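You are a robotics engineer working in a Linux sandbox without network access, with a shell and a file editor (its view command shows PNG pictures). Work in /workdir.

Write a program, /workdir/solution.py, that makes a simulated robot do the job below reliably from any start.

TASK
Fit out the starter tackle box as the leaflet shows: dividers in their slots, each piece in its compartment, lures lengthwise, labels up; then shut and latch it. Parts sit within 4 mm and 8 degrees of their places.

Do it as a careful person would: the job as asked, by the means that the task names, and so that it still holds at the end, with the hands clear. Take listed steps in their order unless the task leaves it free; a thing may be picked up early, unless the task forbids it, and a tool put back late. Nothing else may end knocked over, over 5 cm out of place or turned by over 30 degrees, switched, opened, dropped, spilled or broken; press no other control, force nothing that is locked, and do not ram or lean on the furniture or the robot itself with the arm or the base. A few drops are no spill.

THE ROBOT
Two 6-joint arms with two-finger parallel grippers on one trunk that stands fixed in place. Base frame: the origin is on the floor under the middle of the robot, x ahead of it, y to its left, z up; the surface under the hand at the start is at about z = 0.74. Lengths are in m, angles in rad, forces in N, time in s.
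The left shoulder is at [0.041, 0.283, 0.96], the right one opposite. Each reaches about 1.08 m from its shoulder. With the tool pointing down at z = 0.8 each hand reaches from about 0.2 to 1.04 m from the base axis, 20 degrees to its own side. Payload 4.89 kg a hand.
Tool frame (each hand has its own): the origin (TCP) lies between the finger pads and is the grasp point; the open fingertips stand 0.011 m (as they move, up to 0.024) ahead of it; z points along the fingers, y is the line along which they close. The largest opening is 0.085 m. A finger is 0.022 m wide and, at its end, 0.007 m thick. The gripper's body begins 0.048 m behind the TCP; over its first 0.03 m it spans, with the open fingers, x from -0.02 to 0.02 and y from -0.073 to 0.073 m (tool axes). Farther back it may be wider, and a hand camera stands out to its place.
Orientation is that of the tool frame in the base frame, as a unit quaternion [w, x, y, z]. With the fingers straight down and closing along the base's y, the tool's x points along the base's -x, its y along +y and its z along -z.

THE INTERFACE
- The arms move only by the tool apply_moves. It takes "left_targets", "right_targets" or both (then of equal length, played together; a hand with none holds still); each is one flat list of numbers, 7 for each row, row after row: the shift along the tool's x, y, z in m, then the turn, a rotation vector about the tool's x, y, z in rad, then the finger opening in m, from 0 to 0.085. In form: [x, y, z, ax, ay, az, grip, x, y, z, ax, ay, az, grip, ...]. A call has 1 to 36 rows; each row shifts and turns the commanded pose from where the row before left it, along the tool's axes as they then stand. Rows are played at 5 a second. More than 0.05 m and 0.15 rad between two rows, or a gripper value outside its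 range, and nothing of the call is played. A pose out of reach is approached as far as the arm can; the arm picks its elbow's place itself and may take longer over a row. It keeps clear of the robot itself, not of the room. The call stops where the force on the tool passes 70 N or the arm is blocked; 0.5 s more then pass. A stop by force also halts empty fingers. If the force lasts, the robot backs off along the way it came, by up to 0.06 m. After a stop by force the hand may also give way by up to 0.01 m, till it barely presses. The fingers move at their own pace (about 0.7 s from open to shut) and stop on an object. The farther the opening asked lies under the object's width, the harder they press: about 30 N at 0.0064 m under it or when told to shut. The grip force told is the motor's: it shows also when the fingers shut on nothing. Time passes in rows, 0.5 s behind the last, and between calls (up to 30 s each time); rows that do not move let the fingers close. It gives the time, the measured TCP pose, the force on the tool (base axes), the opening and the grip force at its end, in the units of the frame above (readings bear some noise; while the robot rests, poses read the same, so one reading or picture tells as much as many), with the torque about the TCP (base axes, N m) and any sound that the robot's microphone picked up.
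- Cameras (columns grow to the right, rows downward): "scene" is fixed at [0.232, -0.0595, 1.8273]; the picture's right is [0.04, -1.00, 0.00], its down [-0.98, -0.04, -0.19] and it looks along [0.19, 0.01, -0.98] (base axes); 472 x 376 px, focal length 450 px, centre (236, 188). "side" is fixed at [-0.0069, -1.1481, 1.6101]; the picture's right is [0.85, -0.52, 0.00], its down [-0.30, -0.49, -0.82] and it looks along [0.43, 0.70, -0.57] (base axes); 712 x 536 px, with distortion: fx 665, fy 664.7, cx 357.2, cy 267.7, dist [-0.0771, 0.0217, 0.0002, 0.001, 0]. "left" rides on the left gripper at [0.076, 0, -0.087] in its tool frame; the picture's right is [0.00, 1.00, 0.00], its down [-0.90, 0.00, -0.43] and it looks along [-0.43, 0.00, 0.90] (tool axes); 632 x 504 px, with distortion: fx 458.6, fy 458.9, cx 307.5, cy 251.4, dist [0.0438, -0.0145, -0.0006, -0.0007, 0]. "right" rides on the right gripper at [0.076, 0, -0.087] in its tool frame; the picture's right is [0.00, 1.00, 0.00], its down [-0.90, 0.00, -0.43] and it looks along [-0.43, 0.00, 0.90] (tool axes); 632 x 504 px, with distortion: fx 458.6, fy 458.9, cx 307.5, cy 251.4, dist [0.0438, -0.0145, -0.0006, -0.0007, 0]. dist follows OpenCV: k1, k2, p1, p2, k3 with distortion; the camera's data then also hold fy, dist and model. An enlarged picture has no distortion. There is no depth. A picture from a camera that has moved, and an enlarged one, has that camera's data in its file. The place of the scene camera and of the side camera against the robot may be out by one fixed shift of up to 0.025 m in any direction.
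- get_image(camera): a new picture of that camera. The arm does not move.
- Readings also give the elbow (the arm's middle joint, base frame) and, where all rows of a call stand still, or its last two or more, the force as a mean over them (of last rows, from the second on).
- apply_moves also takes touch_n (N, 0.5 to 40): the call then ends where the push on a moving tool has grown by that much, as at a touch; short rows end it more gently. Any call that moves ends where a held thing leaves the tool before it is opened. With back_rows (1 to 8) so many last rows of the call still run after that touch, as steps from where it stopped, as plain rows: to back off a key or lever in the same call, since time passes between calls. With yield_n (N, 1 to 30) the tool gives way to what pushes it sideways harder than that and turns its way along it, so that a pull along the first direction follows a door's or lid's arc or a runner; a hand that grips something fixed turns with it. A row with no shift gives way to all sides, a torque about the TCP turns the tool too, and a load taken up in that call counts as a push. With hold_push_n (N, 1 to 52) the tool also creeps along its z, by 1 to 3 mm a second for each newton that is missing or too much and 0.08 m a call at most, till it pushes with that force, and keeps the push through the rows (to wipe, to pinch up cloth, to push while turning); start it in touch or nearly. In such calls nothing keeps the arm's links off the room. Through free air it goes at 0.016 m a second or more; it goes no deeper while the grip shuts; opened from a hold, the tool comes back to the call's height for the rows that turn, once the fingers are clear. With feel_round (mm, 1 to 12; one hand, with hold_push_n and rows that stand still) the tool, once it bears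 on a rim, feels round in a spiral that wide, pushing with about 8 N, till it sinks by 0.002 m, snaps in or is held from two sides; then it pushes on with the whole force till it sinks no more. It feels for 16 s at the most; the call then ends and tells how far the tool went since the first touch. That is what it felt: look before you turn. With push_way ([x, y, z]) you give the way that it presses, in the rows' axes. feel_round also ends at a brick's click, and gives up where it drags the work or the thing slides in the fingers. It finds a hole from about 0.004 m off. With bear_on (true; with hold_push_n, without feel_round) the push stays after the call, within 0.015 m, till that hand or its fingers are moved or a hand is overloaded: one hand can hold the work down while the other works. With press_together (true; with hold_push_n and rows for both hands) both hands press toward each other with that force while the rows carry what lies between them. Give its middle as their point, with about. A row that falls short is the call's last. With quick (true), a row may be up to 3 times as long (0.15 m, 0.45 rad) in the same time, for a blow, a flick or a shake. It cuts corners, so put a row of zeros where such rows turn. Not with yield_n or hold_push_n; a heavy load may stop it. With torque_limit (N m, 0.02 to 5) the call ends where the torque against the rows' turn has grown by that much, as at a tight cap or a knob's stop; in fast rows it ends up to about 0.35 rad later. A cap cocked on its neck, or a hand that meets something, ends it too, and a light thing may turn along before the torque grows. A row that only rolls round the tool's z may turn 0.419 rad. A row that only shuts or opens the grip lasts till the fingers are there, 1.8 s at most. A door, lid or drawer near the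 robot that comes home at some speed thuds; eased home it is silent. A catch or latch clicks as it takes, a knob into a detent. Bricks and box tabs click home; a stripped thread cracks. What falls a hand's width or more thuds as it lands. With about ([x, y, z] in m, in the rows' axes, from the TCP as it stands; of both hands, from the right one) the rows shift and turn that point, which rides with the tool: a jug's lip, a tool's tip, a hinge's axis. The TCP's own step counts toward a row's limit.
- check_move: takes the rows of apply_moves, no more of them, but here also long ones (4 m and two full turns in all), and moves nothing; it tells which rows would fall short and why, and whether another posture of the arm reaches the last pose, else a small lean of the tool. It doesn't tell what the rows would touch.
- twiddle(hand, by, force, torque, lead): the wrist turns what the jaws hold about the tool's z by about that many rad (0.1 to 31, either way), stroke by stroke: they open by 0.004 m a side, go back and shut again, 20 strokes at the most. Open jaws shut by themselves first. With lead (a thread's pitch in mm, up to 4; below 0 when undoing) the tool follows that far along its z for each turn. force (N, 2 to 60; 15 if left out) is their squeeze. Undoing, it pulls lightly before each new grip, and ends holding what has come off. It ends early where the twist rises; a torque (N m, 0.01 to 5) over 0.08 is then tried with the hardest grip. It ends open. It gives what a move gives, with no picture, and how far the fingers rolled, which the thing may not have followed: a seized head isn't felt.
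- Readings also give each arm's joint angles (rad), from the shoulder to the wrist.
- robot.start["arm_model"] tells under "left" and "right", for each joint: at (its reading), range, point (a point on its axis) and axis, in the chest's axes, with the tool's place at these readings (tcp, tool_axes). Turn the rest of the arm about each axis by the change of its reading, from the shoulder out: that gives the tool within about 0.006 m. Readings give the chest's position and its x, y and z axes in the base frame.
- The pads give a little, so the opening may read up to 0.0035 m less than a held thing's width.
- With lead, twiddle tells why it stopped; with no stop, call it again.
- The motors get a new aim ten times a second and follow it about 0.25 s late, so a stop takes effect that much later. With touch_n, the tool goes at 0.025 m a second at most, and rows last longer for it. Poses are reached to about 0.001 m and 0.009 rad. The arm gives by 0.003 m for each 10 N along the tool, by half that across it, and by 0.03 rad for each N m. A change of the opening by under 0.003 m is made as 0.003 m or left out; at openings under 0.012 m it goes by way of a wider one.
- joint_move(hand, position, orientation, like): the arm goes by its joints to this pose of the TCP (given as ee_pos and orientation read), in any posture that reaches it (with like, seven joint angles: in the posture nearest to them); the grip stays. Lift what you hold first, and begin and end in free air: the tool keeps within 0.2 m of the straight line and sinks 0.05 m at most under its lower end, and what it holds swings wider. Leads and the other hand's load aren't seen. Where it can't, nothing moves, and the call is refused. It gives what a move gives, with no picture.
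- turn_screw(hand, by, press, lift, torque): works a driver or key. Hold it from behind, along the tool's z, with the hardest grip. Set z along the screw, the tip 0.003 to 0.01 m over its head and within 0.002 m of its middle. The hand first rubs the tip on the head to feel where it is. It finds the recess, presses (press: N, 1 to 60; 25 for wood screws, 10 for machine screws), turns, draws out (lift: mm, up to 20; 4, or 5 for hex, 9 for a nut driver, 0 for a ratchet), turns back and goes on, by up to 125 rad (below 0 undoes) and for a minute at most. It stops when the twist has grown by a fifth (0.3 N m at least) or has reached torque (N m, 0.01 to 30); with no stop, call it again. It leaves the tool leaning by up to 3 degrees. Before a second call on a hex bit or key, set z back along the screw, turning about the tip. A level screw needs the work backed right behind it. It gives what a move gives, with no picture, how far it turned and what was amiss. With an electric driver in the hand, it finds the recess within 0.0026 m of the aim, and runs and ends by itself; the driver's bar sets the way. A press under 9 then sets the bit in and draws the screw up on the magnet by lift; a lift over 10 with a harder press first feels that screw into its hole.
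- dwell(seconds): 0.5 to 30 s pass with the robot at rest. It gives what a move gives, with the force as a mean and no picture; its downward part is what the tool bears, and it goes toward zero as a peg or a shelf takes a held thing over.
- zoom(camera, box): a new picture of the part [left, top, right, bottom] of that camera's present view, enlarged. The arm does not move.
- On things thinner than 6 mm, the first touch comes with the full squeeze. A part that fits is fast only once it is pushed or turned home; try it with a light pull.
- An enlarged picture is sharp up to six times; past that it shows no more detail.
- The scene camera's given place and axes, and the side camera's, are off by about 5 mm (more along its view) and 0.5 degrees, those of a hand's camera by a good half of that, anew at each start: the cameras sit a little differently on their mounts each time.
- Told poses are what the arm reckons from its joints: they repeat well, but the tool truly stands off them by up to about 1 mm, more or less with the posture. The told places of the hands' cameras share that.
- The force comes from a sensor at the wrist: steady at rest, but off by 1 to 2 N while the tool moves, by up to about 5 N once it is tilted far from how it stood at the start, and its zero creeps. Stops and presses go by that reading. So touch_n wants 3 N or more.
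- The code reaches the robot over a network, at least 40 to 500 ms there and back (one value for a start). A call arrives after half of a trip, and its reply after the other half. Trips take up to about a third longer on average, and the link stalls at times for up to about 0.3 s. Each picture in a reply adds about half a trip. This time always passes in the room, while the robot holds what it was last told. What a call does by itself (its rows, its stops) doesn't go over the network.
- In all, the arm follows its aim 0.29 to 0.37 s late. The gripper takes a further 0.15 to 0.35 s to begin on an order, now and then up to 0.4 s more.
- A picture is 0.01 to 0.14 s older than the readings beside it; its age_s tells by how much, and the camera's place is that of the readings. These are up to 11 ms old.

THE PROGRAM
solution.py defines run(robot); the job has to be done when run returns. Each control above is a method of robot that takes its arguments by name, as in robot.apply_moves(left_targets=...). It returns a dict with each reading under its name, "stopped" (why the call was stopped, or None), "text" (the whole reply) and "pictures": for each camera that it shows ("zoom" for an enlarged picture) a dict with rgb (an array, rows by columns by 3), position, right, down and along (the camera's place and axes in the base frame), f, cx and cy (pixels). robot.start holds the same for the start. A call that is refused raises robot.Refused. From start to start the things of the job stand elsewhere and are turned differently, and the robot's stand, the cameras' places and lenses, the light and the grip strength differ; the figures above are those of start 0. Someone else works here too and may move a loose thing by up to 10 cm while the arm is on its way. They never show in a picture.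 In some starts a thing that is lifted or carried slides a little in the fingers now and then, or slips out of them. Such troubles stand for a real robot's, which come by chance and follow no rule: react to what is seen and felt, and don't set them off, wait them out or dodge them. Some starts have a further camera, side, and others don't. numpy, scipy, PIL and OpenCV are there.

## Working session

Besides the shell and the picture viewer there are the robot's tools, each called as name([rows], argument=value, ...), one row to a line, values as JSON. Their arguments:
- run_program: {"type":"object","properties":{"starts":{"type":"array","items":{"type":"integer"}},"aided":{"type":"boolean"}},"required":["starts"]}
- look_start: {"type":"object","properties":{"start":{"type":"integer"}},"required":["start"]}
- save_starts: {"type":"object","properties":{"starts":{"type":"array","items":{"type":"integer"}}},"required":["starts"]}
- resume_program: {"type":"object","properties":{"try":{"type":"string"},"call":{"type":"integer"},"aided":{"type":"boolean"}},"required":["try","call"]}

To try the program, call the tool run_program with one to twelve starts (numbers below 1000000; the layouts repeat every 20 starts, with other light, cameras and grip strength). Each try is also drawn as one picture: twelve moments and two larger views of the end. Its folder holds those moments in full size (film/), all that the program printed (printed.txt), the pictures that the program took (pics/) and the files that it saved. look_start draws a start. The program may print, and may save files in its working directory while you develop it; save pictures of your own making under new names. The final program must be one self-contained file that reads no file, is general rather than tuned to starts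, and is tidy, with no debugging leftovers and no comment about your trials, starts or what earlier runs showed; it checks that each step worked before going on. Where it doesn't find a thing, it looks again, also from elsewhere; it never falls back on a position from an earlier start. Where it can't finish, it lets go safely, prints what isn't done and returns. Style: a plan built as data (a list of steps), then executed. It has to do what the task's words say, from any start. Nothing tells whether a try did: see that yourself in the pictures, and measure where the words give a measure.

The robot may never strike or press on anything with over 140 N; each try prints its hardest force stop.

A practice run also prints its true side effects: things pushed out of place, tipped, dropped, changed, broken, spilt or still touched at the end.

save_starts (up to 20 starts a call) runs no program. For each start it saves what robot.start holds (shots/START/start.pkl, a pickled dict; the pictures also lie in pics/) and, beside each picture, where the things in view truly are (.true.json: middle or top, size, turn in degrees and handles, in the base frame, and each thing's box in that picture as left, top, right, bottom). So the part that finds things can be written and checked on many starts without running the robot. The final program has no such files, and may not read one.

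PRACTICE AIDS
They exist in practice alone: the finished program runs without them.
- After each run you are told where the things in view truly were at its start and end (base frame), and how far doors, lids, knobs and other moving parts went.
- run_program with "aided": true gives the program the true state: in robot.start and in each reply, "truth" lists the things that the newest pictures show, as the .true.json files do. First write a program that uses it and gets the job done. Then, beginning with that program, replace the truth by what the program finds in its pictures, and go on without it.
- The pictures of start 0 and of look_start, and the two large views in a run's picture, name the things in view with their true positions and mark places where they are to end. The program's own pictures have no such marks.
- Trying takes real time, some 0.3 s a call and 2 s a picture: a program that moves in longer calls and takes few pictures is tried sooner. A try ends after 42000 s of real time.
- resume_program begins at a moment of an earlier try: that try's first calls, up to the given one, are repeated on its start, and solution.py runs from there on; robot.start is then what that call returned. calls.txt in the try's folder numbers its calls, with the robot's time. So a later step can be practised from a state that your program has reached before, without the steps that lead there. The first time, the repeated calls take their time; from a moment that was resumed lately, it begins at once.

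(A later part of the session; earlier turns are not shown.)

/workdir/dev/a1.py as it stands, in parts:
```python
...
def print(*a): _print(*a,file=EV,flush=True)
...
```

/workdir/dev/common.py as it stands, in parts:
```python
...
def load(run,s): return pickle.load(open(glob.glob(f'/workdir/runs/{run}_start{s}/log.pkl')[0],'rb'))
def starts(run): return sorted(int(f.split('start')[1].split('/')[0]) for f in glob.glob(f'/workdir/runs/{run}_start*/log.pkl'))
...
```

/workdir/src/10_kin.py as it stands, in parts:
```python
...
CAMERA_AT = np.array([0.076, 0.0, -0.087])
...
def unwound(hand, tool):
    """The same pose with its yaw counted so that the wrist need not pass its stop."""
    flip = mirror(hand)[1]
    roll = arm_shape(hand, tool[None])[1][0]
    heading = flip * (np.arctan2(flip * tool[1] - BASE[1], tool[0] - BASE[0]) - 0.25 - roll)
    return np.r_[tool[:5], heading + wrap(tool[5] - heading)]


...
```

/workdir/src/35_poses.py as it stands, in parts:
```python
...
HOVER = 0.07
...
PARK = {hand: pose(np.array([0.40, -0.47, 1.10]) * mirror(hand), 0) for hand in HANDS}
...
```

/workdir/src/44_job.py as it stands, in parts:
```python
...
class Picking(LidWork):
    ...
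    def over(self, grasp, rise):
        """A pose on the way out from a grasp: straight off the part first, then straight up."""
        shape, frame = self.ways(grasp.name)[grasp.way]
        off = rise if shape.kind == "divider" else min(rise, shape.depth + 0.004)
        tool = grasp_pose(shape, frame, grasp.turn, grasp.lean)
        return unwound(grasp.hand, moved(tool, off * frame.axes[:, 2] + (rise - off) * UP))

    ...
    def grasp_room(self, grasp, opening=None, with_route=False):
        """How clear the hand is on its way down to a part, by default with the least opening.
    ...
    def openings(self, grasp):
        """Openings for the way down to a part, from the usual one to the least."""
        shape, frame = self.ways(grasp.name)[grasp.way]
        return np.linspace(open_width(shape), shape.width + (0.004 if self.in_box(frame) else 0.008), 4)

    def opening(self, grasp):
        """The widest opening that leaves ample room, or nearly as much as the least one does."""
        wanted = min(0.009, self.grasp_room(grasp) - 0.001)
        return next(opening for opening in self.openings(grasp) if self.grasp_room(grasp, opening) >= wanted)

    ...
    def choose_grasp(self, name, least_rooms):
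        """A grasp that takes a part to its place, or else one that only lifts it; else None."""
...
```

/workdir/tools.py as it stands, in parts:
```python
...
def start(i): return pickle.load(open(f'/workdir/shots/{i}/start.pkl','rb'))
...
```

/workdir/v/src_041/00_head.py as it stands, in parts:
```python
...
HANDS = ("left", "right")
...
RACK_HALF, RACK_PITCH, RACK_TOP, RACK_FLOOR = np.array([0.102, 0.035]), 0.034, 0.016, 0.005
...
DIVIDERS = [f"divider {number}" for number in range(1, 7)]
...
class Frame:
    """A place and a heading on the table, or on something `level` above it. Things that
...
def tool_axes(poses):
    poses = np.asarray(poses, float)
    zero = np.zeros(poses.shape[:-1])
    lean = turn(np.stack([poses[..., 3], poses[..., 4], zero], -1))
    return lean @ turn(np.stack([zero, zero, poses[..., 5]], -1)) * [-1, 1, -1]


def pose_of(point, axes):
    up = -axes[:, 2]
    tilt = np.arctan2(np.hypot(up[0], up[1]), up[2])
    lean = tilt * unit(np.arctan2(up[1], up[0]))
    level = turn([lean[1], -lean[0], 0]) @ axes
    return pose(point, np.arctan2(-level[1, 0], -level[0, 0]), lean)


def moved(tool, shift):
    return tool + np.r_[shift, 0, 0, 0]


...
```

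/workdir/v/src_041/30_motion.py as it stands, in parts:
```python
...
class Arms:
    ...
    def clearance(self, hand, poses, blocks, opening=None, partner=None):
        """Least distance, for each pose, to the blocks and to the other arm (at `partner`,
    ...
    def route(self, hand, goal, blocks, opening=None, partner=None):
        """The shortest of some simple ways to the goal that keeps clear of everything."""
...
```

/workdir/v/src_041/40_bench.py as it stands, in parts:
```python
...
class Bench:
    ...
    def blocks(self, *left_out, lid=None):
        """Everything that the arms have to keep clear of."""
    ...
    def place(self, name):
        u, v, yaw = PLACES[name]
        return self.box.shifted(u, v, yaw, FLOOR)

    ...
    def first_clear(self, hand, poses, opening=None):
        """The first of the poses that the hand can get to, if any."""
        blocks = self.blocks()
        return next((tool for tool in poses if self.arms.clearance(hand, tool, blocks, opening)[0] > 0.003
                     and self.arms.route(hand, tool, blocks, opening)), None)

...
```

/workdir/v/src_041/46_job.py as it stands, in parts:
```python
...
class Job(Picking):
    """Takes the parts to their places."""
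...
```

```bash
cd /workdir && cat src/40_bench.py; sed -n 100,176p runs/042_start307/calls.txt | tr '\n' ';'
```

```text
# ---------------------------------------------------------------- looking

class Bench:
    """What is known of the table, and the ways of looking at it. Parts that are `fallen`
    may lie any way up."""

    def __init__(self, robot):
        self.robot, self.arms = robot, Arms(robot)
        self.fix = {hand: np.zeros(6) for hand in HANDS}
        self.wood = dict.fromkeys(HANDS)
        self.table = self.leaflet = self.box = self.rack = self.bar = None
        self.lid, self.fork = LID_OPEN, None
        self.parts, self.seen, self.last_seen, self.overview = dict(PARTS), {}, {}, {}
        self.fallen, self.searches = set(), Counter()

    def blocks(self, *left_out, lid=None):
        """Everything that the arms have to keep clear of."""
        blocks = room_blocks(self.table[0].xy[0] - self.table[1][0]) + leaflet_blocks(self.leaflet)
        blocks += box_blocks(self.box, self.lid if lid is None else lid)
        blocks += [upright_block("rack", frame, [*-half, 0], [*half, RACK_TOP])
                   for frame, half in ((self.rack, RACK_HALF), (self.bar, BAR_HALF)) if frame]
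        blocks += [part_block(name, frame) for name, frame in self.seen.items()
                   if name in self.fallen or not self.in_box(frame)]
        return [block for block in blocks if block.name not in left_out]

    def solids(self, *left_out, lid=None):
        """The same, with the box open: its walls and what is in it."""
        inside = [part_block(name, frame) for name, frame in self.seen.items() if name not in left_out]
        return self.blocks("box", *left_out, *self.seen, lid=lid) + wall_blocks(self.box) + inside

    def in_box(self, frame):
        return bool(self.box.covers(frame.origin, BOX_HALF))

    def in_rack(self, frame):
        return bool(self.rack and self.rack.covers(frame.origin, RACK_HALF))

    def ground(self, frame):
        """How high over the table a thing lies at that place."""
        return RACK_TOP if self.in_rack(frame) else FLOOR if self.in_box(frame) else 0.0

    def place(self, name):
        u, v, yaw = PLACES[name]
        return self.box.shifted(u, v, yaw, FLOOR)

    def lose(self, name, frame, fallen=False):
        self.seen.pop(name, None)
        self.last_seen[name] = frame
        if fallen:
            self.fallen.add(name)

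    # ------------------------------------------------------------ getting about

    def go(self, hand, goal, grip=None, rest=2, near=0.02):
        self.arms.travel(hand, goal, self.blocks(), grip, rest, near)

    def park(self, hand):
        busy = self.fork and self.fork.hand == hand
        if not busy and np.linalg.norm((self.arms.aim[hand] - PARK[hand])[:3]) > 0.02:
            self.go(hand, PARK[hand], rest=0)

    def first_clear(self, hand, poses, opening=None):
        """The first of the poses that the hand can get to, if any."""
        blocks = self.blocks()
        return next((tool for tool in poses if self.arms.clearance(hand, tool, blocks, opening)[0] > 0.003
                     and self.arms.route(hand, tool, blocks, opening)), None)

    def free_hands(self, point):
        """The hands that don't hold the lid, the nearer one first."""
        hands = [hand for hand in HANDS if not (self.fork and self.fork.hand == hand)]
        return sorted(hands, key=lambda hand: np.linalg.norm(self.arms.aim[hand][:3] - point))

    # ------------------------------------------------------------ taking pictures

    def picture(self, hand):
        arms = self.arms
        return Picture(self.robot.get_image(camera=hand)["pictures"][hand], arms.measured(hand),
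                       arms.gap(hand), self.fix[hand], arms.load[hand], self.wood[hand])

    def in_sight(self, point, tool):
        """Whether the camera sees the point past the leaflet and the open lid."""
        camera = tool[:3] + tool_axes(tool) @ CAMERA_AT
        line = np.c_[point + np.linspace(0.2, 1, 20)[:, None] * (camera - point), np.full(20, 0.015)]
        return all(gap_to_block(line, block) > 0 for block in self.blocks()
                   if block.name == "leaflet" or (block.name == "lid" and self.lid))

    def view(self, point, distance, pitch=0.3, turn_by=0.0, hand=None, yaw=None):
        """A picture of a point from the clear side that is nearest to `turn_by` off `yaw`,
        or else off the hand's own yaw."""
        for hand in [hand] if hand else self.free_hands(point):
            self.park(other_hand(hand))
            grip = None if self.arms.holds(hand) else 0.085
            swings = [way * (turn_by + more) for more in (0, 0.5, 1, 1.6, 2.4, 3.1) for way in (1, -1)]
            heading = self.arms.aim[hand][5] if yaw is None else yaw
            views = (looking_at(point, distance + farther, heading + swing, max(pitch, slant))
                     for farther, slant in ((0, 0), (0.03, 0.45), (0.08, 0.7), (0.1, 0.95)) for swing in swings)
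            tool = self.first_clear(hand, (tool for tool in views if self.in_sight(point, tool)), opening=grip)
            if tool is not None:
                self.go(hand, tool, grip=grip, near=0.1)
                return self.picture(hand)
        raise Trouble("there is no place to look from")

    def views_of(self, point, distance, pitch, yaws):
        return [self.view(point, distance, pitch, yaw=yaw) for yaw in yaws]

    def views_of_table(self):
        """Each hand's pictures of its half of the table."""
        arms, pictures = self.arms, {hand: [] for hand in HANDS}
        for hand in HANDS if self.box else ():
            self.park(hand)
        for x, *sides, lean in SURVEY:
            paths = {}
            for hand, y in zip(HANDS, sides):
                goal = unwound(hand, pose([x, y, SURVEY_HEIGHT], 0, (lean, 0)))
                risen = moved(arms.aim[hand], [0, 0, SURVEY_HEIGHT - arms.aim[hand][2]])
                paths[hand] = between([arms.aim[hand], risen, goal])
            arms.play(paths, dict.fromkeys(HANDS, 0.085), rest=1)
            for hand in HANDS:
                pictures[hand].append(self.picture(hand))
        return pictures

    def views_under_lid(self):
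        return self.views_of(self.box.world([0, 0.17, 0]), 0.32, 0.8, self.box.yaw - ALL_ROUND[:7:3])

    def mask(self, pictures, *names):
        """Masks out the leaflet, the lid and the things named."""
        for picture, block in product(pictures, self.solids()):
            if block.name in ("leaflet", "lid", *names):
                picture.cover(block, 0.003 if block.name in DIVIDERS else 0.006)
        return pictures

    def hidden(self, picture, points):
        """Which points the rack or the box's walls hide from a picture."""
        def channel(spots):
            return np.round(self.box.local(spots)[..., 1] / CHANNELS["back"] + 2) * self.box.covers(spots, BOX_HALF)

        height = points[..., 2] - TABLE
        behind_rack = self.rack.covers(picture.slide(points, TABLE + RACK_TOP), RACK_HALF - 0.001)
        behind_wall = channel(points) != channel(picture.slide(points, TABLE + RIM))
        return (behind_rack & (height < RACK_TOP - 0.002)) | (behind_wall & (height < RIM))

    def chart(self, pictures):
        """A plan of the table top, to look for things that have no known place."""
        for picture in self.mask(pictures, "latch", *DIVIDERS):
            picture.cover(upright_block("hinge", self.box, [-0.115, *HINGE], [0.115, *HINGE + 0.01]), 0.004)
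        chart = Chart(pictures, self.table[0].xy, self.table[1] + 0.03)
        chart.wanted = self.table[0].covers(chart.points, self.table[1] - 0.01)
        for name, frame in self.seen.items():
            if name in PIECES:
                chart.rule_out(frame, footprint(name) + 0.008)
        return chart

    # ------------------------------------------------------------ the first look round

    def survey(self):
        """Finds the table, the leaflet and the box, and learns how each camera sees the table's wood."""
        self.overview = self.views_of_table()
        chart = Chart(sum(self.overview.values(), []), step=0.004)
        (leaflet, leaflet_score), (box, box_score) = find_leaflet(chart), find_box(chart)
        if leaflet_score < 0.2 or box_score < 0.5:
            raise Trouble("the box or its leaflet is not in sight")
        self.table, self.leaflet, self.box = find_table(chart), leaflet, box
        top = self.table[0].world(grid(*self.table[1] - 0.03, 0.01, 0))
        for hand, pictures in self.overview.items():
            samples = [picture.sample(top) for picture in self.mask(pictures)]
            self.wood[hand] = table_colour(np.concatenate([logs[free] for logs, free in samples]))
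            for picture in pictures:
                picture.balance(self.wood[hand])

    def take_stock(self):
        """Notes where the parts are."""
        pictures = sum(self.overview.values(), [])
        self.note(self.chart(pictures))
        if self.rack is None or len(self.seen) < len(PARTS):
            self.note(self.chart(pictures + self.views_under_lid()))
        if self.rack is None:
            self.overview = self.views_of_table()
            raise Trouble("the rack is not in sight")

    def note(self, chart):
        """Notes the things that the chart shows and that have no known place yet."""
        if self.rack is None:
            rack, score = find_wooden(chart, RACK_HALF)
            if score > 0.2:
                self.rack = rack
                self.seen.update({name: rack.shifted((k - 2.5) * RACK_PITCH, 0, np.pi / 2, RACK_FLOOR)
                                  for k, name in enumerate(DIVIDERS)})
        for name, part in PIECES.items():
            frame, score = (None, 0) if name in self.seen else find_part(chart, part)
            if score > 0.3:
                showing = [picture for picture in chart.pictures if picture.sample(frame.origin[None])[1][0]]
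                if part.kind == "lure" and showing:
                    frame, _ = fit_upright(showing, part, frame, 0.012)
                self.seen[name] = frame
                chart.rule_out(frame, footprint(name) + 0.008)
        if self.rack and self.bar is None:
            chart.rule_out(self.rack, RACK_HALF + 0.04)
            bar, score = find_wooden(chart, BAR_HALF)
            self.bar = bar if score > 0.3 else None

    def calibrate(self, hand):
        self.park(other_hand(hand))
        views = [pose(self.box.world([*-0.02 * unit(yaw), 0.15]), self.box.yaw + yaw)
                 for yaw in np.arange(4) * np.pi / 2]
        views = sorted((unwound(hand, view) for view in views), key=lambda view: view[5])
        views.insert(2, moved(views[1], spin(views[1][5]) @ [0, 0.05, 0.10]))
        pictures = []
        for view in views:
            view = self.first_clear(hand, [view, moved(view, [0, 0, 0.04])])
            if view is not None:
                self.go(hand, view, grip=0.085)
                pictures.append(self.picture(hand))
        fix, box, agreeing = calibrate(pictures, self.box)
        if agreeing < 0.7:
            self.seek_box(hand)
            raise Trouble(f"the {hand} camera's views of the box do not agree")
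        self.fix[hand], self.box = fix, box
        for picture in self.overview[hand]:
            picture.correct(fix)

    # ------------------------------------------------------------ keeping track of box and rack

    def take_along(self, is_inside, start, end):
        """Moves the parts in the box, or in the rack, from one frame to another."""
        for name, frame in self.seen.items():
            if is_inside(frame):
                self.seen[name] = frame.carried(start, end)

    def move_box(self, box):
        self.take_along(self.in_box, self.box, box)
        self.box = box

    def move_rack(self, rack):
        self.take_along(self.in_rack, self.rack, rack)
        self.rack = rack

    def seek_rack(self):
        """Finds the rack anew in case it has been moved."""
        chart = Chart([self.view(self.rack.origin, 0.46, 0.1)], self.rack.xy, (0.25, 0.25))
        rack, score = find_wooden(chart, RACK_HALF)
        if score > 0.3 and np.linalg.norm(rack.xy - self.rack.xy) > 0.012:
            self.move_rack(rack.shifted(0, 0, np.pi * (np.cos(rack.yaw - self.rack.yaw) < 0)))

    def follow_box(self, picture, reach=0.005):
        """Updates the box's pose from a picture, if that shows it near where it was."""
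        box = fit_box(picture, self.box, reach) if self.lid else fit_shut_box(picture, self.box, reach)
        if box:
            self.move_box(box)
        return box is not None

    def seek_box(self, hand):
        """Finds the box roughly after it has been moved."""
        chart = Chart([self.view(self.box.origin, 0.46, 0.1, hand=hand)], self.box.xy, (0.3, 0.3))
        box, score = find_box(chart, self.box.yaw + np.arange(-1, 1, 0.03))
        if score > 0.5:
            self.move_box(box)

    def check_box(self, hand, reach=0.005):
        """Updates the box's pose, from where the hand is if it can; gives the picture that shows it."""
        picture = self.picture(hand)
        return picture if self.follow_box(picture, reach) else self.look_at_box(hand)

    def look_at_box(self, hand=None):
        """Finds the box anew from above; gives the picture that shows it."""
        for attempt in range(4):
            from_latch = None if self.lid else self.box.yaw + np.pi / 2
            picture = self.view(self.box.world([0, -0.01, 0]), 0.28, 0.3, 0.6 * (attempt % 2), hand, from_latch)
            if self.follow_box(picture, 0.012) and self.follow_box(picture, 0.003):
                return picture
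            if attempt == 1:
                self.seek_box(hand)
        raise Trouble("the box does not look as it should")

    # ------------------------------------------------------------ keeping track of the parts

    def locate(self, name, pictures, frame, reach):
        """Notes a part's pose if the pictures show it upright near `frame`."""
        part = self.parts[name]
        found = recognise(pictures, shaded(part) if name in PIECES and self.in_box(frame) else part, frame, reach)
        if found and name in DIVIDERS and name not in self.last_seen:
            self.move_rack(self.rack.carried(frame, found))
        if found:
            self.seen[name] = found
        return found is not None

    def examine_upright(self, name, frame):
        part, pictures = self.parts[name], []
        for turn_by in (0.0, 1.6, 1.6):
            pictures.append(self.view(centre_of(part, frame), 0.25, 0.1, turn_by))
            if self.in_box(frame) and not self.follow_box(pictures[-1]):
                self.look_at_box()
            enough = part.kind == "tin" or len(pictures) > 1
            if enough and self.locate(name, pictures[-2:], frame, 0.014):
                return True
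        return False

    def examine_all_round(self, name, frame):
        if self.in_box(frame):
            self.look_at_box()
        pictures = self.views_of(frame.origin, 0.24, 0.3 if self.in_box(frame) else 0.6, frame.yaw + ALL_ROUND[1::3])
        for picture in pictures:
            picture.hides = self.hidden
        if name in PIECES:
            solids = self.solids("leaflet", "lid", "latch")
            self.parts[name], found = fit_fallen(self.mask(pictures), self.parts[name], frame, solids, self.ground)
        else:
            lump = carve(self.mask(pictures, "latch", *DIVIDERS), GLARING, frame)
            found = len(lump) > 100 and fit_divider(pictures, lump, self.ground(Frame(*lump.mean(0)[:2], 0)))
        if found:
            self.seen[name] = found
        return bool(found)

    def examine(self, name, frame):
        """Looks closely at a place from several sides, and notes the part if it is there."""
        frame = Frame(*frame.xy, frame.yaw, self.ground(frame))
        if name in DIVIDERS or name in self.fallen:
            return self.examine_all_round(name, frame)
        return self.examine_upright(name, frame)

    def pick_out(self, name, pictures):
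        """Examines the likeliest places for a part in the pictures until it is found."""
        chart, looks = self.chart(pictures), [PARTS[name]]
        if name in self.fallen and PARTS[name].kind == "tin":
            looks += [PARTS[name]._replace(colours=(colour,)) for colour in ("white", "dark")]
        for _ in range(3):
            frame, score = max((find_part(chart, look) for look in looks), key=lambda match: match[1])
            if score < 0.25:
                break
            if self.examine(name, frame):
                return True
            chart.rule_out(frame, footprint(name) + 0.008)
        return False

    def search(self, name):
        """Finds a part that is not where it was: near that place first, then everywhere."""
        self.searches[name] += 1
        last = self.last_seen.get(name)
        halves = [self.box.shifted(u, 0) for u in (-0.055, 0.055)] * (name in self.fallen and name in PIECES)
        if last:
            near = [last] + [half for half in halves if np.linalg.norm(half.xy - last.xy) < 0.2]
            if any(self.examine(name, frame) for frame in near):
                return
            if self.pick_out(name, self.views_of(last.origin, 0.38, 0.15, ALL_ROUND[:4:3])):
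                return
        if not (self.pick_out(name, sum(self.views_of_table().values(), []))
                or self.pick_out(name, self.views_under_lid())):
            self.fallen.add(name)
            raise Trouble(f"the {name} is nowhere to be seen")
100 217.7 s get_image;101 219.0 s apply_moves;102 220.7 s apply_moves;103 223.6 s apply_moves;104 225.5 s apply_moves;105 226.5 s apply_moves;106 230.1 s apply_moves;107 230.3 s get_image;108 263.3 s apply_moves;109 267.8 s apply_moves;110 268.1 s get_image;111 270.8 s apply_moves;112 273.5 s apply_moves;113 278.3 s apply_moves;114 278.6 s get_image;115 282.7 s apply_moves;116 283.0 s get_image;117 284.9 s apply_moves;118 286.8 s apply_moves;119 288.5 s apply_moves;120 290.2 s apply_moves;121 292.0 s apply_moves;122 295.4 s apply_moves;123 300.3 s apply_moves;124 302.0 s apply_moves;125 306.2 s apply_moves;126 310.0 s apply_moves;127 310.3 s get_image;128 312.4 s apply_moves;129 315.9 s apply_moves;130 318.0 s apply_moves;131 319.5 s apply_moves;132 321.5 s apply_moves;133 323.2 s apply_moves;134 323.4 s get_image;135 324.8 s apply_moves;136 326.1 s apply_moves;137 329.0 s apply_moves;138 330.9 s apply_moves;139 331.9 s apply_moves;140 335.5 s apply_moves;141 335.8 s get_image;142 341.6 s apply_moves;143 345.1 s apply_moves;144 345.3 s get_image;145 348.0 s apply_moves;146 350.7 s apply_moves;147 355.6 s apply_moves;148 355.8 s get_image;149 360.0 s apply_moves;150 360.3 s get_image;151 362.2 s apply_moves;152 364.1 s apply_moves;153 365.8 s apply_moves;154 367.5 s apply_moves;155 369.1 s apply_moves;156 372.8 s apply_moves;157 377.6 s apply_moves;158 379.4 s apply_moves;159 383.4 s apply_moves;160 387.5 s apply_moves;161 387.8 s get_image;162 389.9 s apply_moves;163 393.4 s apply_moves;164 395.6 s apply_moves;165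 397.0 s apply_moves;166 399.1 s apply_moves;167 400.8 s apply_moves;168 401.0 s get_image;169 402.4 s apply_moves;170 403.7 s apply_moves;171 406.5 s apply_moves;172 408.3 s apply_moves;173 409.4 s apply_moves;174 412.9 s apply_moves;175 413.2 s get_image;176 447.3 s apply_moves;
```

View /workdir/runs/042_start307/film.png

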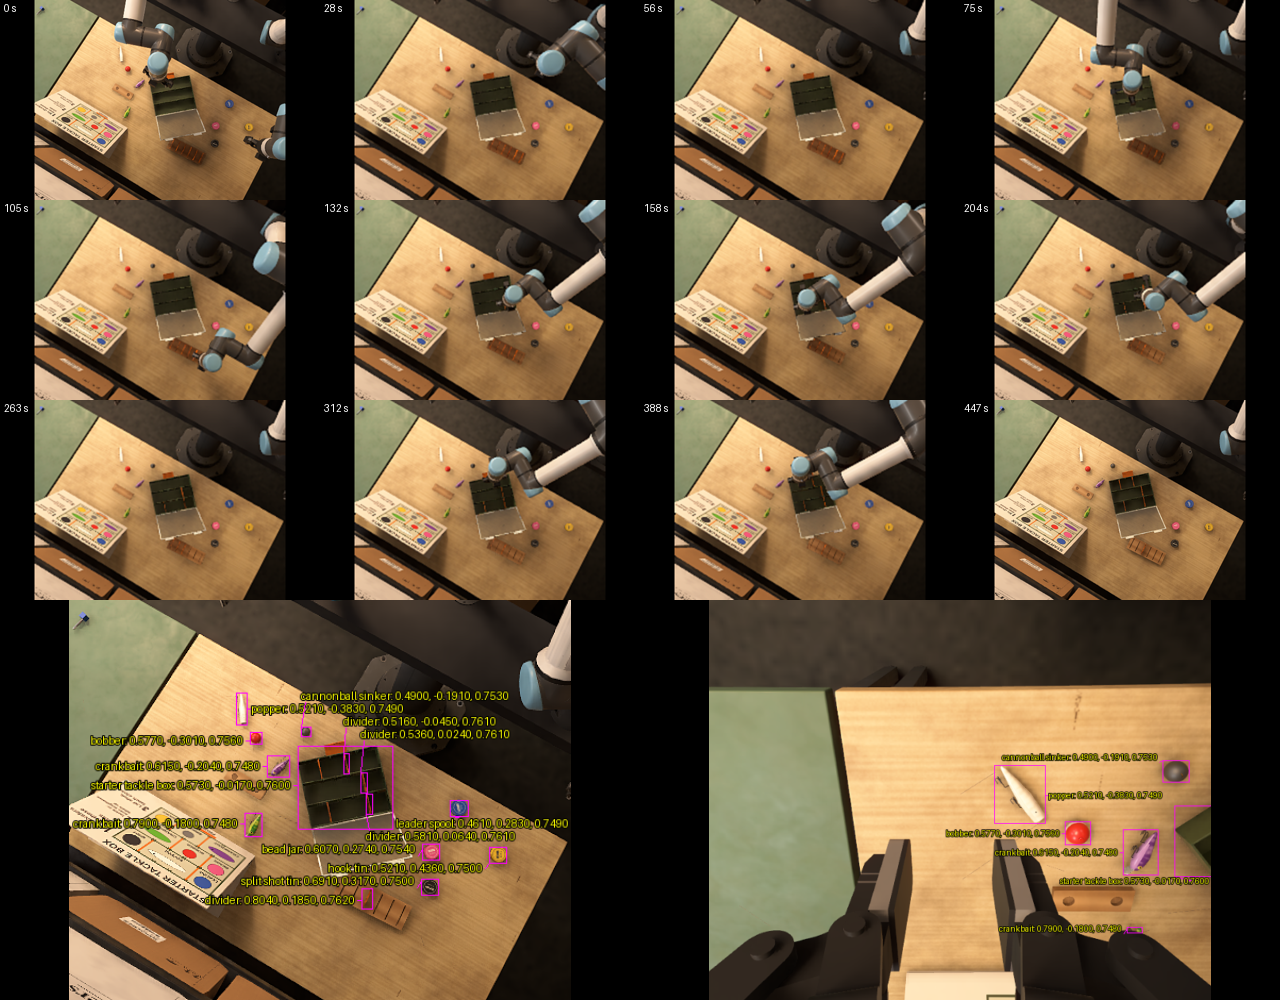

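```bash
cd /workdir && cat dev/common.py; cat dev/a2.py; ls runs/042_start307/pics | sort -n | tail -6; cat runs/042_start307/pics/$(ls runs/042_start307/pics | sort -n | tail -2 | head -1)
```

```text
import sys,time; sys.path.insert(0,'/workdir')
import tools; exec(tools.src())
np.set_printoptions(precision=2,suppress=True,linewidth=170)
def named(truth):
    out={}; k=0; c=0
    for t in truth:
        n=t['name']
        if n=='divider': n=f'divider {k}'; k+=1
        elif n=='crankbait': n=('green crankbait','purple crankbait')[c]; c+=1
        elif 'box' in n: n='box'
        elif 'sinker' in n: n='sinker'
        out[n]=t
    return out
def tframe(t): return Frame(*t['centre'][:2],np.radians(t['yaw']))
def surveys():
    for run in ('008','012'):
        for s,L in tools.logs(run).items():
            yield s,[Picture(e['pic'],e['tool'],e['gap']) for e in L if e['name']=='survey'],named(L[0]['truth'])
def named(truth):
    out={}; k=1; c=0
    for t in truth:
        n=t['name']
        if n=='divider': n=f'divider {k}'; k+=1
        elif n=='crankbait': n=('green crankbait','purple crankbait')[c]; c+=1
        elif n.endswith('tackle box'): n='box'
        elif 'sinker' in n: n='sinker'
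        out[n]=t
    return out
def rgb(e):
    r=e['pic']['rgb']; return r if r.ndim==3 else cv2.imdecode(r,1)[...,::-1].copy()
def mkpic(e,hide=True):
    d=dict(e['pic']); d['rgb']=rgb(e); p=Picture(d,e['tool'],e['gap'],e['fix'],e['load'] if hide else np.zeros((0,4)),e['wood']); p.data=d; return p
import glob,pickle
def load(run,s): return pickle.load(open(glob.glob(f'/workdir/runs/{run}_start{s}/log.pkl')[0],'rb'))
def starts(run): return sorted(int(f.split('start')[1].split('/')[0]) for f in glob.glob(f'/workdir/runs/{run}_start*/log.pkl'))
def relog(run,s):
    L=load(run,s)
    for hand in HANDS:
        E=[e for e in L if e['hand']==hand]; S=[e for e in E if e['name'] in('views_of_table','survey_pictures')][:5 if run!='020' else 4]
        w=np.median([mkpic({**e,'wood':None}).table for e in S],0)
        for e in E: e['wood']=w
    return L
def fake(run,s,e,L):
    """a Job in the state of log entry e"""
    class R: start=tools.start(0)
    job=Job(R()); room=pickle.load(open(glob.glob(f'/workdir/runs/{run}_start{s}/room.pkl')[0],'rb'))
    job.table=(Frame(*room['table'][0],0),room['table'][1]); job.leaflet=Frame(*room['leaflet']); job.box=Frame(*e['box'])
    T={}
    for x in L:
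        if x['time']<=e['time'] and len([t for t in x['truth'] if t['name']=='divider'])==6: T.update(named(x['truth']))
    T0=named(L[0]['truth']); job.rack=Frame(*np.mean([T0[n]['centre'][:2] for n in DIVIDERS],0),np.radians(T0['divider 1']['yaw']))
    for n in PARTS:
        t=T[n]; job.seen[n]=Frame(*t['centre'][:2],np.radians(t['yaw'])+np.pi/2*(n in DIVIDERS),t['foot_top_z'][0]-TABLE)
    for h in HANDS: job.arms.aim[h]=PARK[h].copy()
    job.arms.aim[e['hand']]=e['tool'].copy()
    return job
def state(run,s,e,L=None):
    class R: start=tools.start(0)
    job=Job(R()); room=pickle.load(open(glob.glob(f'/workdir/runs/{run}_start{s}/room.pkl')[0],'rb'))
    job.table=(Frame(*room['table'][0],0),room['table'][1]); job.leaflet=Frame(*room['leaflet']); job.box=Frame(*e['box'])
    job.seen={n:frame_of(*v) for n,v in e['seen'].items()}; job.arms.aim={h:PARK[h].copy() for h in HANDS}; job.lid=e['lid']
    if e.get('rack'): job.rack=Frame(*e['rack'])
    elif L: T0=named(L[0]['truth']); job.rack=Frame(*np.mean([T0[n]['centre'][:2] for n in DIVIDERS],0),np.radians(T0['divider 1']['yaw']))
    return job


import pickle, traceback, inspect, builtins
EV=open('events.txt','w')
def print(*a): builtins.print(*a,file=EV,flush=True)
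np.set_printoptions(precision=1,suppress=True,linewidth=170)
def named(truth):
    out={}; k=1; c=0
    for t in truth:
        n=t['name']
        if n=='divider': n=f'divider {k}'; k+=1
        elif n=='crankbait': n=('green crankbait','purple crankbait')[c]; c+=1
        elif n.endswith('tackle box'): n='box'
        elif 'sinker' in n: n='sinker'
        out[n]=t
    return out
def tframe(t): return Frame(*t['centre'][:2],np.radians(t['yaw']))
LOG=[]; Plain=Job
class Job(Plain):
    tag=''; truth={}
    def __init__(self,robot):
        job=self
        class R:
            def __getattr__(s,n): return getattr(robot,n)
            def apply_moves(s,**k):
                r=robot.apply_moves(**k)
                if r['stopped'] and 'as was asked' not in r['stopped']: print('  %.0f STOP'%r['time'],r['stopped'][:110])
                for l in r['text'].split('\n'):
                    if 'heard' in l: print('  %.0f'%r['time'],l)
                return r
            def get_image(s,**k):
                r=robot.get_image(**k); job.rawpic=r['pictures'][k['camera']]; job.raw=r.get('truth',[]); job.truth=named(job.raw); return r
        super().__init__(R())
    def now(self): return '  %.0f'%self.arms.reading['time']
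    def picture(self,hand):
        p=super().picture(hand); d=dict(self.rawpic); st=[f.function for f in inspect.stack()[1:6] if f.function not in('view','<listcomp>','views_of')]
        d['rgb']=cv2.imencode('.jpg',d['rgb'][...,::-1],[cv2.IMWRITE_JPEG_QUALITY,95,cv2.IMWRITE_JPEG_SAMPLING_FACTOR,cv2.IMWRITE_JPEG_SAMPLING_FACTOR_444])[1]
        LOG.append(dict(name=st[0],by=st[1],part=self.tag,hand=hand,pic=d,truth=self.raw,tool=p.tool,gap=self.arms.gap(hand),fix=self.fix[hand],load=self.arms.load[hand],wood=self.wood[hand],seen={n:(f.origin,f.axes) for n,f in self.seen.items()},time=self.arms.reading['time'],lid=self.lid,rack=self.rack and (*self.rack.xy,self.rack.yaw),box=self.box and (*self.box.xy,self.box.yaw)))
        return p
    def attempt(self,step):
        self.tag=step.arguments[0] if step.arguments else step.action; print('%.0f >'%self.arms.reading['time'],describe(step))
        ok=super().attempt(step)
        if 'box' in self.truth and self.tag in PIECES and self.tag in self.truth:
            B=tframe(self.truth['box']); t=self.truth[self.tag]; print('  RESULT',self.tag,(B.local(t['centre'])[:2]-PLACES[self.tag][:2])*1e3,'yaw %.0f tilt %.0f'%(np.degrees(wrap(np.radians(t['yaw'])-B.yaw)),t['tilt']),'boxerr',B.local(self.box.origin)[:2]*1e3)
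        if step.action=='take_stock' and self.box: print('  seen',len(self.seen),'rack',self.rack and self.rack.xy*1e3,'bar',self.bar and self.bar.xy*1e3)
        pickle.dump(dict(table=self.table and (self.table[0].xy,self.table[1]),leaflet=self.leaflet and (*self.leaflet.xy,self.leaflet.yaw)),open('room.pkl','wb'))
        return ok
    def carry_out(self,step):
        try: super().carry_out(step)
        except Trouble: raise
        except Exception: print('  Error',traceback.format_exc()[-600:]); raise
    def hand_over(self):
        print(self.now(),'hand over'); super().hand_over(); self.picture(self.grasp.hand); self.inhand()
    def see_held_divider(self,frame):
        f=super().see_held_divider(frame); t=min([t for t in self.raw if t['name']=='divider'],key=lambda t:np.linalg.norm(t['centre']-MEETING))
        print('  held: before',(centre_of(DIVIDER,frame)-t['centre'])@frame.axes*1e3,'after',(centre_of(DIVIDER,f)-t['centre'])@frame.axes*1e3,'turn',np.degrees(Rotation.from_matrix(frame.axes.T@f.axes).as_rotvec())); return f
    def inhand(self):
        g=self.grasp; tool=self.arms.measured(g.hand); c=[t for t in self.raw if np.linalg.norm(t['centre']-tool[:3])<.06]
        if c: print('  inhand',(c[0]['centre']-tool[:3])@tool_axes(tool)*1e3,'tilt',c[0]['tilt'],'tool %.0f'%np.degrees(np.hypot(*tool[3:5])))
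    def examine_all_round(self,name,frame):
        ok=super().examine_all_round(name,frame); D=[t for t in self.raw if t['name']=='divider'] if name in DIVIDERS else [self.truth[name]] if name in self.truth else []
        if ok and D:
            f=self.seen[name]; c=centre_of(PARTS[name],f); t=min(D,key=lambda t:np.linalg.norm(t['centre']-c)); e=(c-t['centre'])*1e3
            print(self.now(),'ALLERR' if np.linalg.norm(e)>4 else 'all',name,e,'tilt %.0f true %.0f'%(np.degrees(np.arccos(f.axes[2,2])),t['tilt']),'box',self.box.local(c)*1e3,self.ways(name)[0][0].kind)
        else: print(self.now(),'MISS all',name,'at',self.box.local(frame.origin)*1e3,'true',[(self.box.local(t['centre'])*1e3,t['tilt']) for t in D if name in PIECES])
        return ok
    def pick(self,g):
        print(self.now(),'pick',g.hand,self.ways(g.name)[g.way][0].kind,g.way,'lean',g.lean,g.fork and round(np.degrees(g.lid)) or '','room %.1f'%(self.grasp_room(g)*1e3)); super().pick(g)
    def drag(self,name,shift,turn_by):
        print(self.now(),'drag',name,shift@self.box.axes*1e3,'%.0f'%np.degrees(turn_by)); super().drag(name,shift,turn_by)
    def set_aside(self):
        print(self.now(),'set aside'); super().set_aside()
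    def locate(self,name,pictures,frame,reach):
        ok=super().locate(name,pictures,frame,reach)
        if not ok: print(self.now(),'MISS',name,len(pictures))
        elif name in PIECES and name in self.truth:
            e=(self.seen[name].xy-self.truth[name]['centre'][:2])*1e3
            if np.linalg.norm(e)>2.5: print(self.now(),'LOCERR',name,e,len(pictures))
        return ok
    def follow_box(self,picture,reach=.005):
        old=self.box; ok=super().follow_box(picture,reach); d=np.linalg.norm(old.xy-self.box.xy)
        if not ok or d>.002: print(self.now(),'BOX',ok,'%.1f'%(d*1e3),inspect.stack()[1].function)
        return ok
    def touch_down(self,*a):
        r=super().touch_down(*a); print(self.now(),'touch %.1f'%(r[1]*1e3)); return r
_se=slot_error
def slot_error(p,f):
    e=_se(p,f)
    if e>.001: print('  slot error %.1f'%(e*1e3))
    return e
_run=run
def run(robot):
    try: _run(robot)
    except Exception: print(traceback.format_exc()); builtins.print('CRASH')
    pickle.dump(LOG,open('log.pkl','wb'))
195_left.json
195_left.png
202_left.json
202_left.png
210_left.json
210_left.png
{"position": [0.6435, -0.1839, 0.9884], "right": [-0.7408, -0.6718, 0.0011], "down": [-0.5886, 0.6498, 0.481], "along": [-0.3238, 0.3557, -0.8767], "f": 458.6, "cx": 307.5, "cy": 251.4, "fy": 458.9, "dist": [0.0438, -0.0145, -0.0006, -0.0007, 0], "model": "radial", "age_s": 0.104}
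```

```bash
cd /workdir && sed -n 1,75p src/00_head.py; grep -n "^def \|^class " src/00_head.py src/10_kin.py src/35_poses.py
```

```text
"""Fit out the starter tackle box as its leaflet shows, then shut and latch it.

The job is the list PLAN at the end of the file. Everything is found with the
hand cameras, which are calibrated on the box before the work begins.

A tool pose is six numbers: x, y, z, lean about the base's x and y, and yaw.
Box axes: u to the right, v from the latch to the hinge, z up from the table.
"""
from collections import Counter, namedtuple
from itertools import cycle, product

import cv2
import numpy as np
from scipy import ndimage
from scipy.optimize import least_squares
from scipy.spatial.transform import Rotation

HANDS = ("left", "right")
TABLE = 0.74
TABLE_DEPTH = 0.69
ALL_ROUND = np.arange(12) * np.pi / 6
UP = np.array([0.0, 0.0, 1.0])

# The box.
BOX_HALF = np.array([0.1125, 0.093])
RIM, FLOOR, WALL = 0.040, 0.004, 0.003
CHANNELS = {"front": -0.061, "middle": 0.0, "back": 0.061}
SLOTS = {1: -0.05475, 2: -0.01825, 3: 0.01825, 4: 0.05475}
HINGE = np.array([0.094, 0.042])
TAB_LENGTH, TAB_U = 0.199, 0.070
LID_OPEN = np.radians(136)
LATCH_HINGE = np.array([-0.096, 0.014])

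# The leaflet on its stand, and the coloured marks on it (colour, depth behind
# the foot edge, offset to the left of its middle, height).
LEAFLET_WIDTH, LEAFLET_HEIGHT, LEAFLET_LEAN = 0.42, 0.305, np.radians(30)
LEAFLET_MARKS = (("blue", 0.113, 0.157, 0.201), ("pink", 0.077, 0.158, 0.137),
                 ("purple", 0.040, 0.139, 0.075), ("red", 0.077, 0.080, 0.138),
                 ("green", 0.077, -0.015, 0.137), ("yellow", 0.040, -0.041, 0.075))

# The rack of dividers, and a wooden bar that is only in the way.
RACK_HALF, RACK_PITCH, RACK_TOP, RACK_FLOOR = np.array([0.102, 0.035]), 0.034, 0.016, 0.005
BAR_HALF = np.array([0.060, 0.0175])

# The parts. The fingertips hold one `depth` under its top. A lure's width includes its hooks,
# so its body's `axis` is off the middle, and `hold` is how far toward its head the fingers
# take it so that they miss the ribs of unused slots. A tin's label bears a `ring`, and its
# `rims` are the radius and height of each edge and the colour above it. `relief` is how
# much it counts that the part is lighter than what lies round it. A shape with a `remedy`
# stands in for a part that has fallen over, and tells what is done once that is picked.
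Part = namedtuple("Part", "kind colours length width height depth hold axis ring relief rims remedy",
                  defaults=[0.0, 0.0, 0.0, 0.0, (), None])
HAND_OVER, SET_ASIDE = "hand over", "set aside"


def tin(colour, width, ring, *rims):
    return Part("tin", (colour,), width, width, rims[-1][1], 0.006, ring=ring,
                rims=tuple(rim if len(rim) == 3 else (*rim, colour) for rim in rims))


PIECES = {
    "leader spool": tin("blue", 0.044, 0.0154, (0.022, 0), (0.022, 0.0025, "white"), (0.022, 0.0155), (0.022, 0.018)),
    "bead jar": tin("pink", 0.042, 0.0144, (0.020, 0), (0.021, 0.020), (0.021, 0.029)),
    "hook tin": tin("yellow", 0.042, 0.0162, (0.020, 0, "cream"), (0.021, 0.013), (0.021, 0.020)),
    "green crankbait": Part("lure", ("green",), 0.073, 0.0275, 0.016, 0.013, hold=0.0055, axis=0.003),
    "purple crankbait": Part("lure", ("purple",), 0.073, 0.0275, 0.016, 0.013, hold=-0.0055, axis=0.003),
    "split shot tin": tin("dark", 0.042, 0.0162, (0.020, 0, "cream"), (0.021, 0.013), (0.021, 0.020)),
    "popper": Part("lure", ("white",), 0.092, 0.0256, 0.019, 0.016, axis=0.003),
    "bobber": Part("ball", ("red", "white"), 0.0322, 0.030, 0.031, 0.021),
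    "sinker": Part("ball", ("dark",), 0.0273, 0.025, 0.026, 0.0185),
}
DIVIDER = Part("divider", ("orange",), 0.057, 0.002, 0.035, 0.015)
# A divider whose face is turned up may glare.
GLARING = DIVIDER._replace(colours=("orange", "salmon"))
LID = Part("lid", ("white",), *2 * BOX_HALF, 0.004, 0.0)
src/00_head.py:56:def tin(colour, width, ring, *rims):
src/00_head.py:110:class Trouble(Exception):
src/00_head.py:116:def wrap(angle):
src/00_head.py:120:def unit(angle):
src/00_head.py:124:def turn(vector):
src/00_head.py:128:def spin(yaw):
src/00_head.py:132:class Frame:
src/00_head.py:162:def frame_of(origin, axes):
src/00_head.py:166:def centre_of(part, frame):
src/00_head.py:170:def frame_about(part, centre, axes):
src/00_head.py:174:def pose(point, yaw, lean=(0.0, 0.0)):
src/00_head.py:179:def tool_axes(poses):
src/00_head.py:186:def pose_of(point, axes):
src/00_head.py:194:def moved(tool, shift):
src/00_head.py:198:def backed(tool, distance):
src/00_head.py:203:def finger_tip(opening):
src/00_head.py:208:def between(waypoints, step=0.048, swing=0.145):
src/10_kin.py:12:def mirror(hand):
src/10_kin.py:16:def arm_shape(hand, poses):
src/10_kin.py:49:def hand_shape(opening):
src/10_kin.py:66:def placed(balls, poses):
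src/10_kin.py:71:def gap_to_block(balls, block):
src/10_kin.py:77:def gap_to_blocks(points, blocks):
src/10_kin.py:82:def gap_between(balls, others):
src/10_kin.py:87:def unwound(hand, tool):
src/10_kin.py:95:def looking_at(point, distance, yaw, pitch=0.0):
src/10_kin.py:103:def upright_block(name, frame, low, high):
src/10_kin.py:108:def lid_point(angle, u, along, above=0.0):
src/10_kin.py:114:def box_blocks(box, lid_angle):
src/10_kin.py:121:def wall_blocks(box):
src/10_kin.py:131:def leaflet_blocks(leaflet):
src/10_kin.py:140:def room_blocks(near_edge):
src/35_poses.py:20:def tip_height(part, lean=0.0):
src/35_poses.py:26:def open_width(part):
src/35_poses.py:30:def shut_width(part):
src/35_poses.py:34:def release_width(part):
src/35_poses.py:39:def ways_to_hold(part, frame):
src/35_poses.py:65:def grasp_turns(part):
src/35_poses.py:69:def grasp_pose(part, frame, turn_by, lean):
src/35_poses.py:75:def place_turns(part, turn_by, lean):
src/35_poses.py:84:def drop_height(part, lean):
src/35_poses.py:89:def load_shape(part, frame, tool):
src/35_poses.py:99:def carried(tool, start, end):
src/35_poses.py:104:def stacked(tool, *rises):
src/35_poses.py:108:def meeting_frames(part, taker):
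src/35_poses.py:116:def fingertip_pose(point, yaw, lean):
src/35_poses.py:121:def summit(part, frame):
src/35_poses.py:128:def footprint(name):
src/35_poses.py:132:def part_block(name, frame):
src/35_poses.py:137:def fork_track(box, fork, angles):
src/35_poses.py:153:def flap_track(box, hand, u, quarter):
src/35_poses.py:165:def backing_pose(box, hand, flip):
```

```bash
cd /workdir && cat > dev/t307.py <<'EOF'
exec(open('/workdir/dev/common.py').read())
import json
run=sys.argv[1]; best=[s for s in starts(run) if s%20==7]; print(best)
room=pickle.load(open(glob.glob(f'/workdir/runs/{run}_start{best[0]}/room.pkl')[0],'rb'))
class R: start=tools.start(0)
for dx in (0,.002,.004,.006,-.002):
    job=Job(R()); job.table=(Frame(*room['table'][0],0),room['table'][1]); job.leaflet=Frame(*room['leaflet']); job.box=Frame(.573+dx,-.017+dx,np.radians(-48))
    job.rack=Frame(.803,.203,np.radians(-86))
    for n,p in {'leader spool':(.461,.283),'split shot tin':(.691,.317),'bead jar':(.607,.274),'hook tin':(.521,.436)}.items(): job.seen[n]=Frame(*p,0)
    for n in DIVIDERS: job.seen[n]=job.place(n)
    job.seen['divider 4']=Frame(.804,.185,np.radians(4),RACK_FLOOR)
    job.arms.aim={h:PARK[h].copy() for h in HANDS}
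    c=json.load(open('/workdir/runs/042_start307/pics/210_left.json')); z=np.array(c['along'])*.903-np.array(c['down'])*.43; y=np.array(c['right']); x=np.cross(y,z); A=Rotation.from_matrix(np.c_[x,y,z]).as_matrix()
    job.arms.aim['left']=unwound('left',pose_of(c['position']-A@CAMERA_AT,A))
    g=job.choose_grasp('divider 4',(.004,.0005)); print(dx,g)
    if not g: continue
    B=job.blocks(); o=job.opening(g); goal=job.over(g,HOVER)
    print(' room %.4f opening %.3f'%(job.grasp_room(g),o),'clear at hover: wide %.4f narrow %.4f'%tuple(job.arms.clearance('left',goal,B,w)[0] for w in(.085,o)),'routes',[job.arms.route('left',goal,B,w) is not None for w in (.085,o,job.openings(g)[-1])])
    down=job.over(g,0); print(' lookout',job.first_clear('left',[moved(down, tool_axes(down) @ [*offset, -HOVER]) for offset in product((-0.03, 0), (0.03, -0.03))]))
EOF
for r in 038 037 036 035 034; do ls -d runs/${r}_start* | sed 's/.*start//' | tr '\n' ' '; echo "<- $r"; done; OMP_NUM_THREADS=1 python3 dev/t307.py $(ls -d runs/*_start247 | tail -1 | cut -c6-8)
```

```text
250 252 253 254 255 256 257 258 259 <- 038
240 <- 037
240 244 246 247 248 249 250 251 <- 036
245 <- 035
245 <- 034
[247]
0 Grasp(name='divider 4', hand='left', turn=0, lean=0.35, way=0, fork=None, lid=np.float64(2.3736477827122884))
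 room 0.0127 opening 0.018 clear at hover: wide 0.0383 narrow 0.0401 routes [False, True, True]
 lookout None
0.002 Grasp(name='divider 4', hand='left', turn=0, lean=0.35, way=0, fork=None, lid=np.float64(2.3736477827122884))
 room 0.0100 opening 0.018 clear at hover: wide 0.0356 narrow 0.0382 routes [False, True, True]
 lookout None
0.004 Grasp(name='divider 4', hand='left', turn=0, lean=0.35, way=0, fork=None, lid=np.float64(2.3736477827122884))
 room 0.0073 opening 0.018 clear at hover: wide 0.0328 narrow 0.0361 routes [False, False, False]
 lookout None
0.006 Grasp(name='divider 4', hand='left', turn=0, lean=0.35, way=0, fork=None, lid=np.float64(2.3736477827122884))
 room 0.0047 opening 0.018 clear at hover: wide 0.0300 narrow 0.0332 routes [False, False, False]
 lookout None
-0.002 Grasp(name='divider 4', hand='left', turn=0, lean=0.35, way=0, fork=None, lid=np.float64(2.3736477827122884))
 room 0.0154 opening 0.018 clear at hover: wide 0.0409 narrow 0.0420 routes [False, True, True]
 lookout None
```

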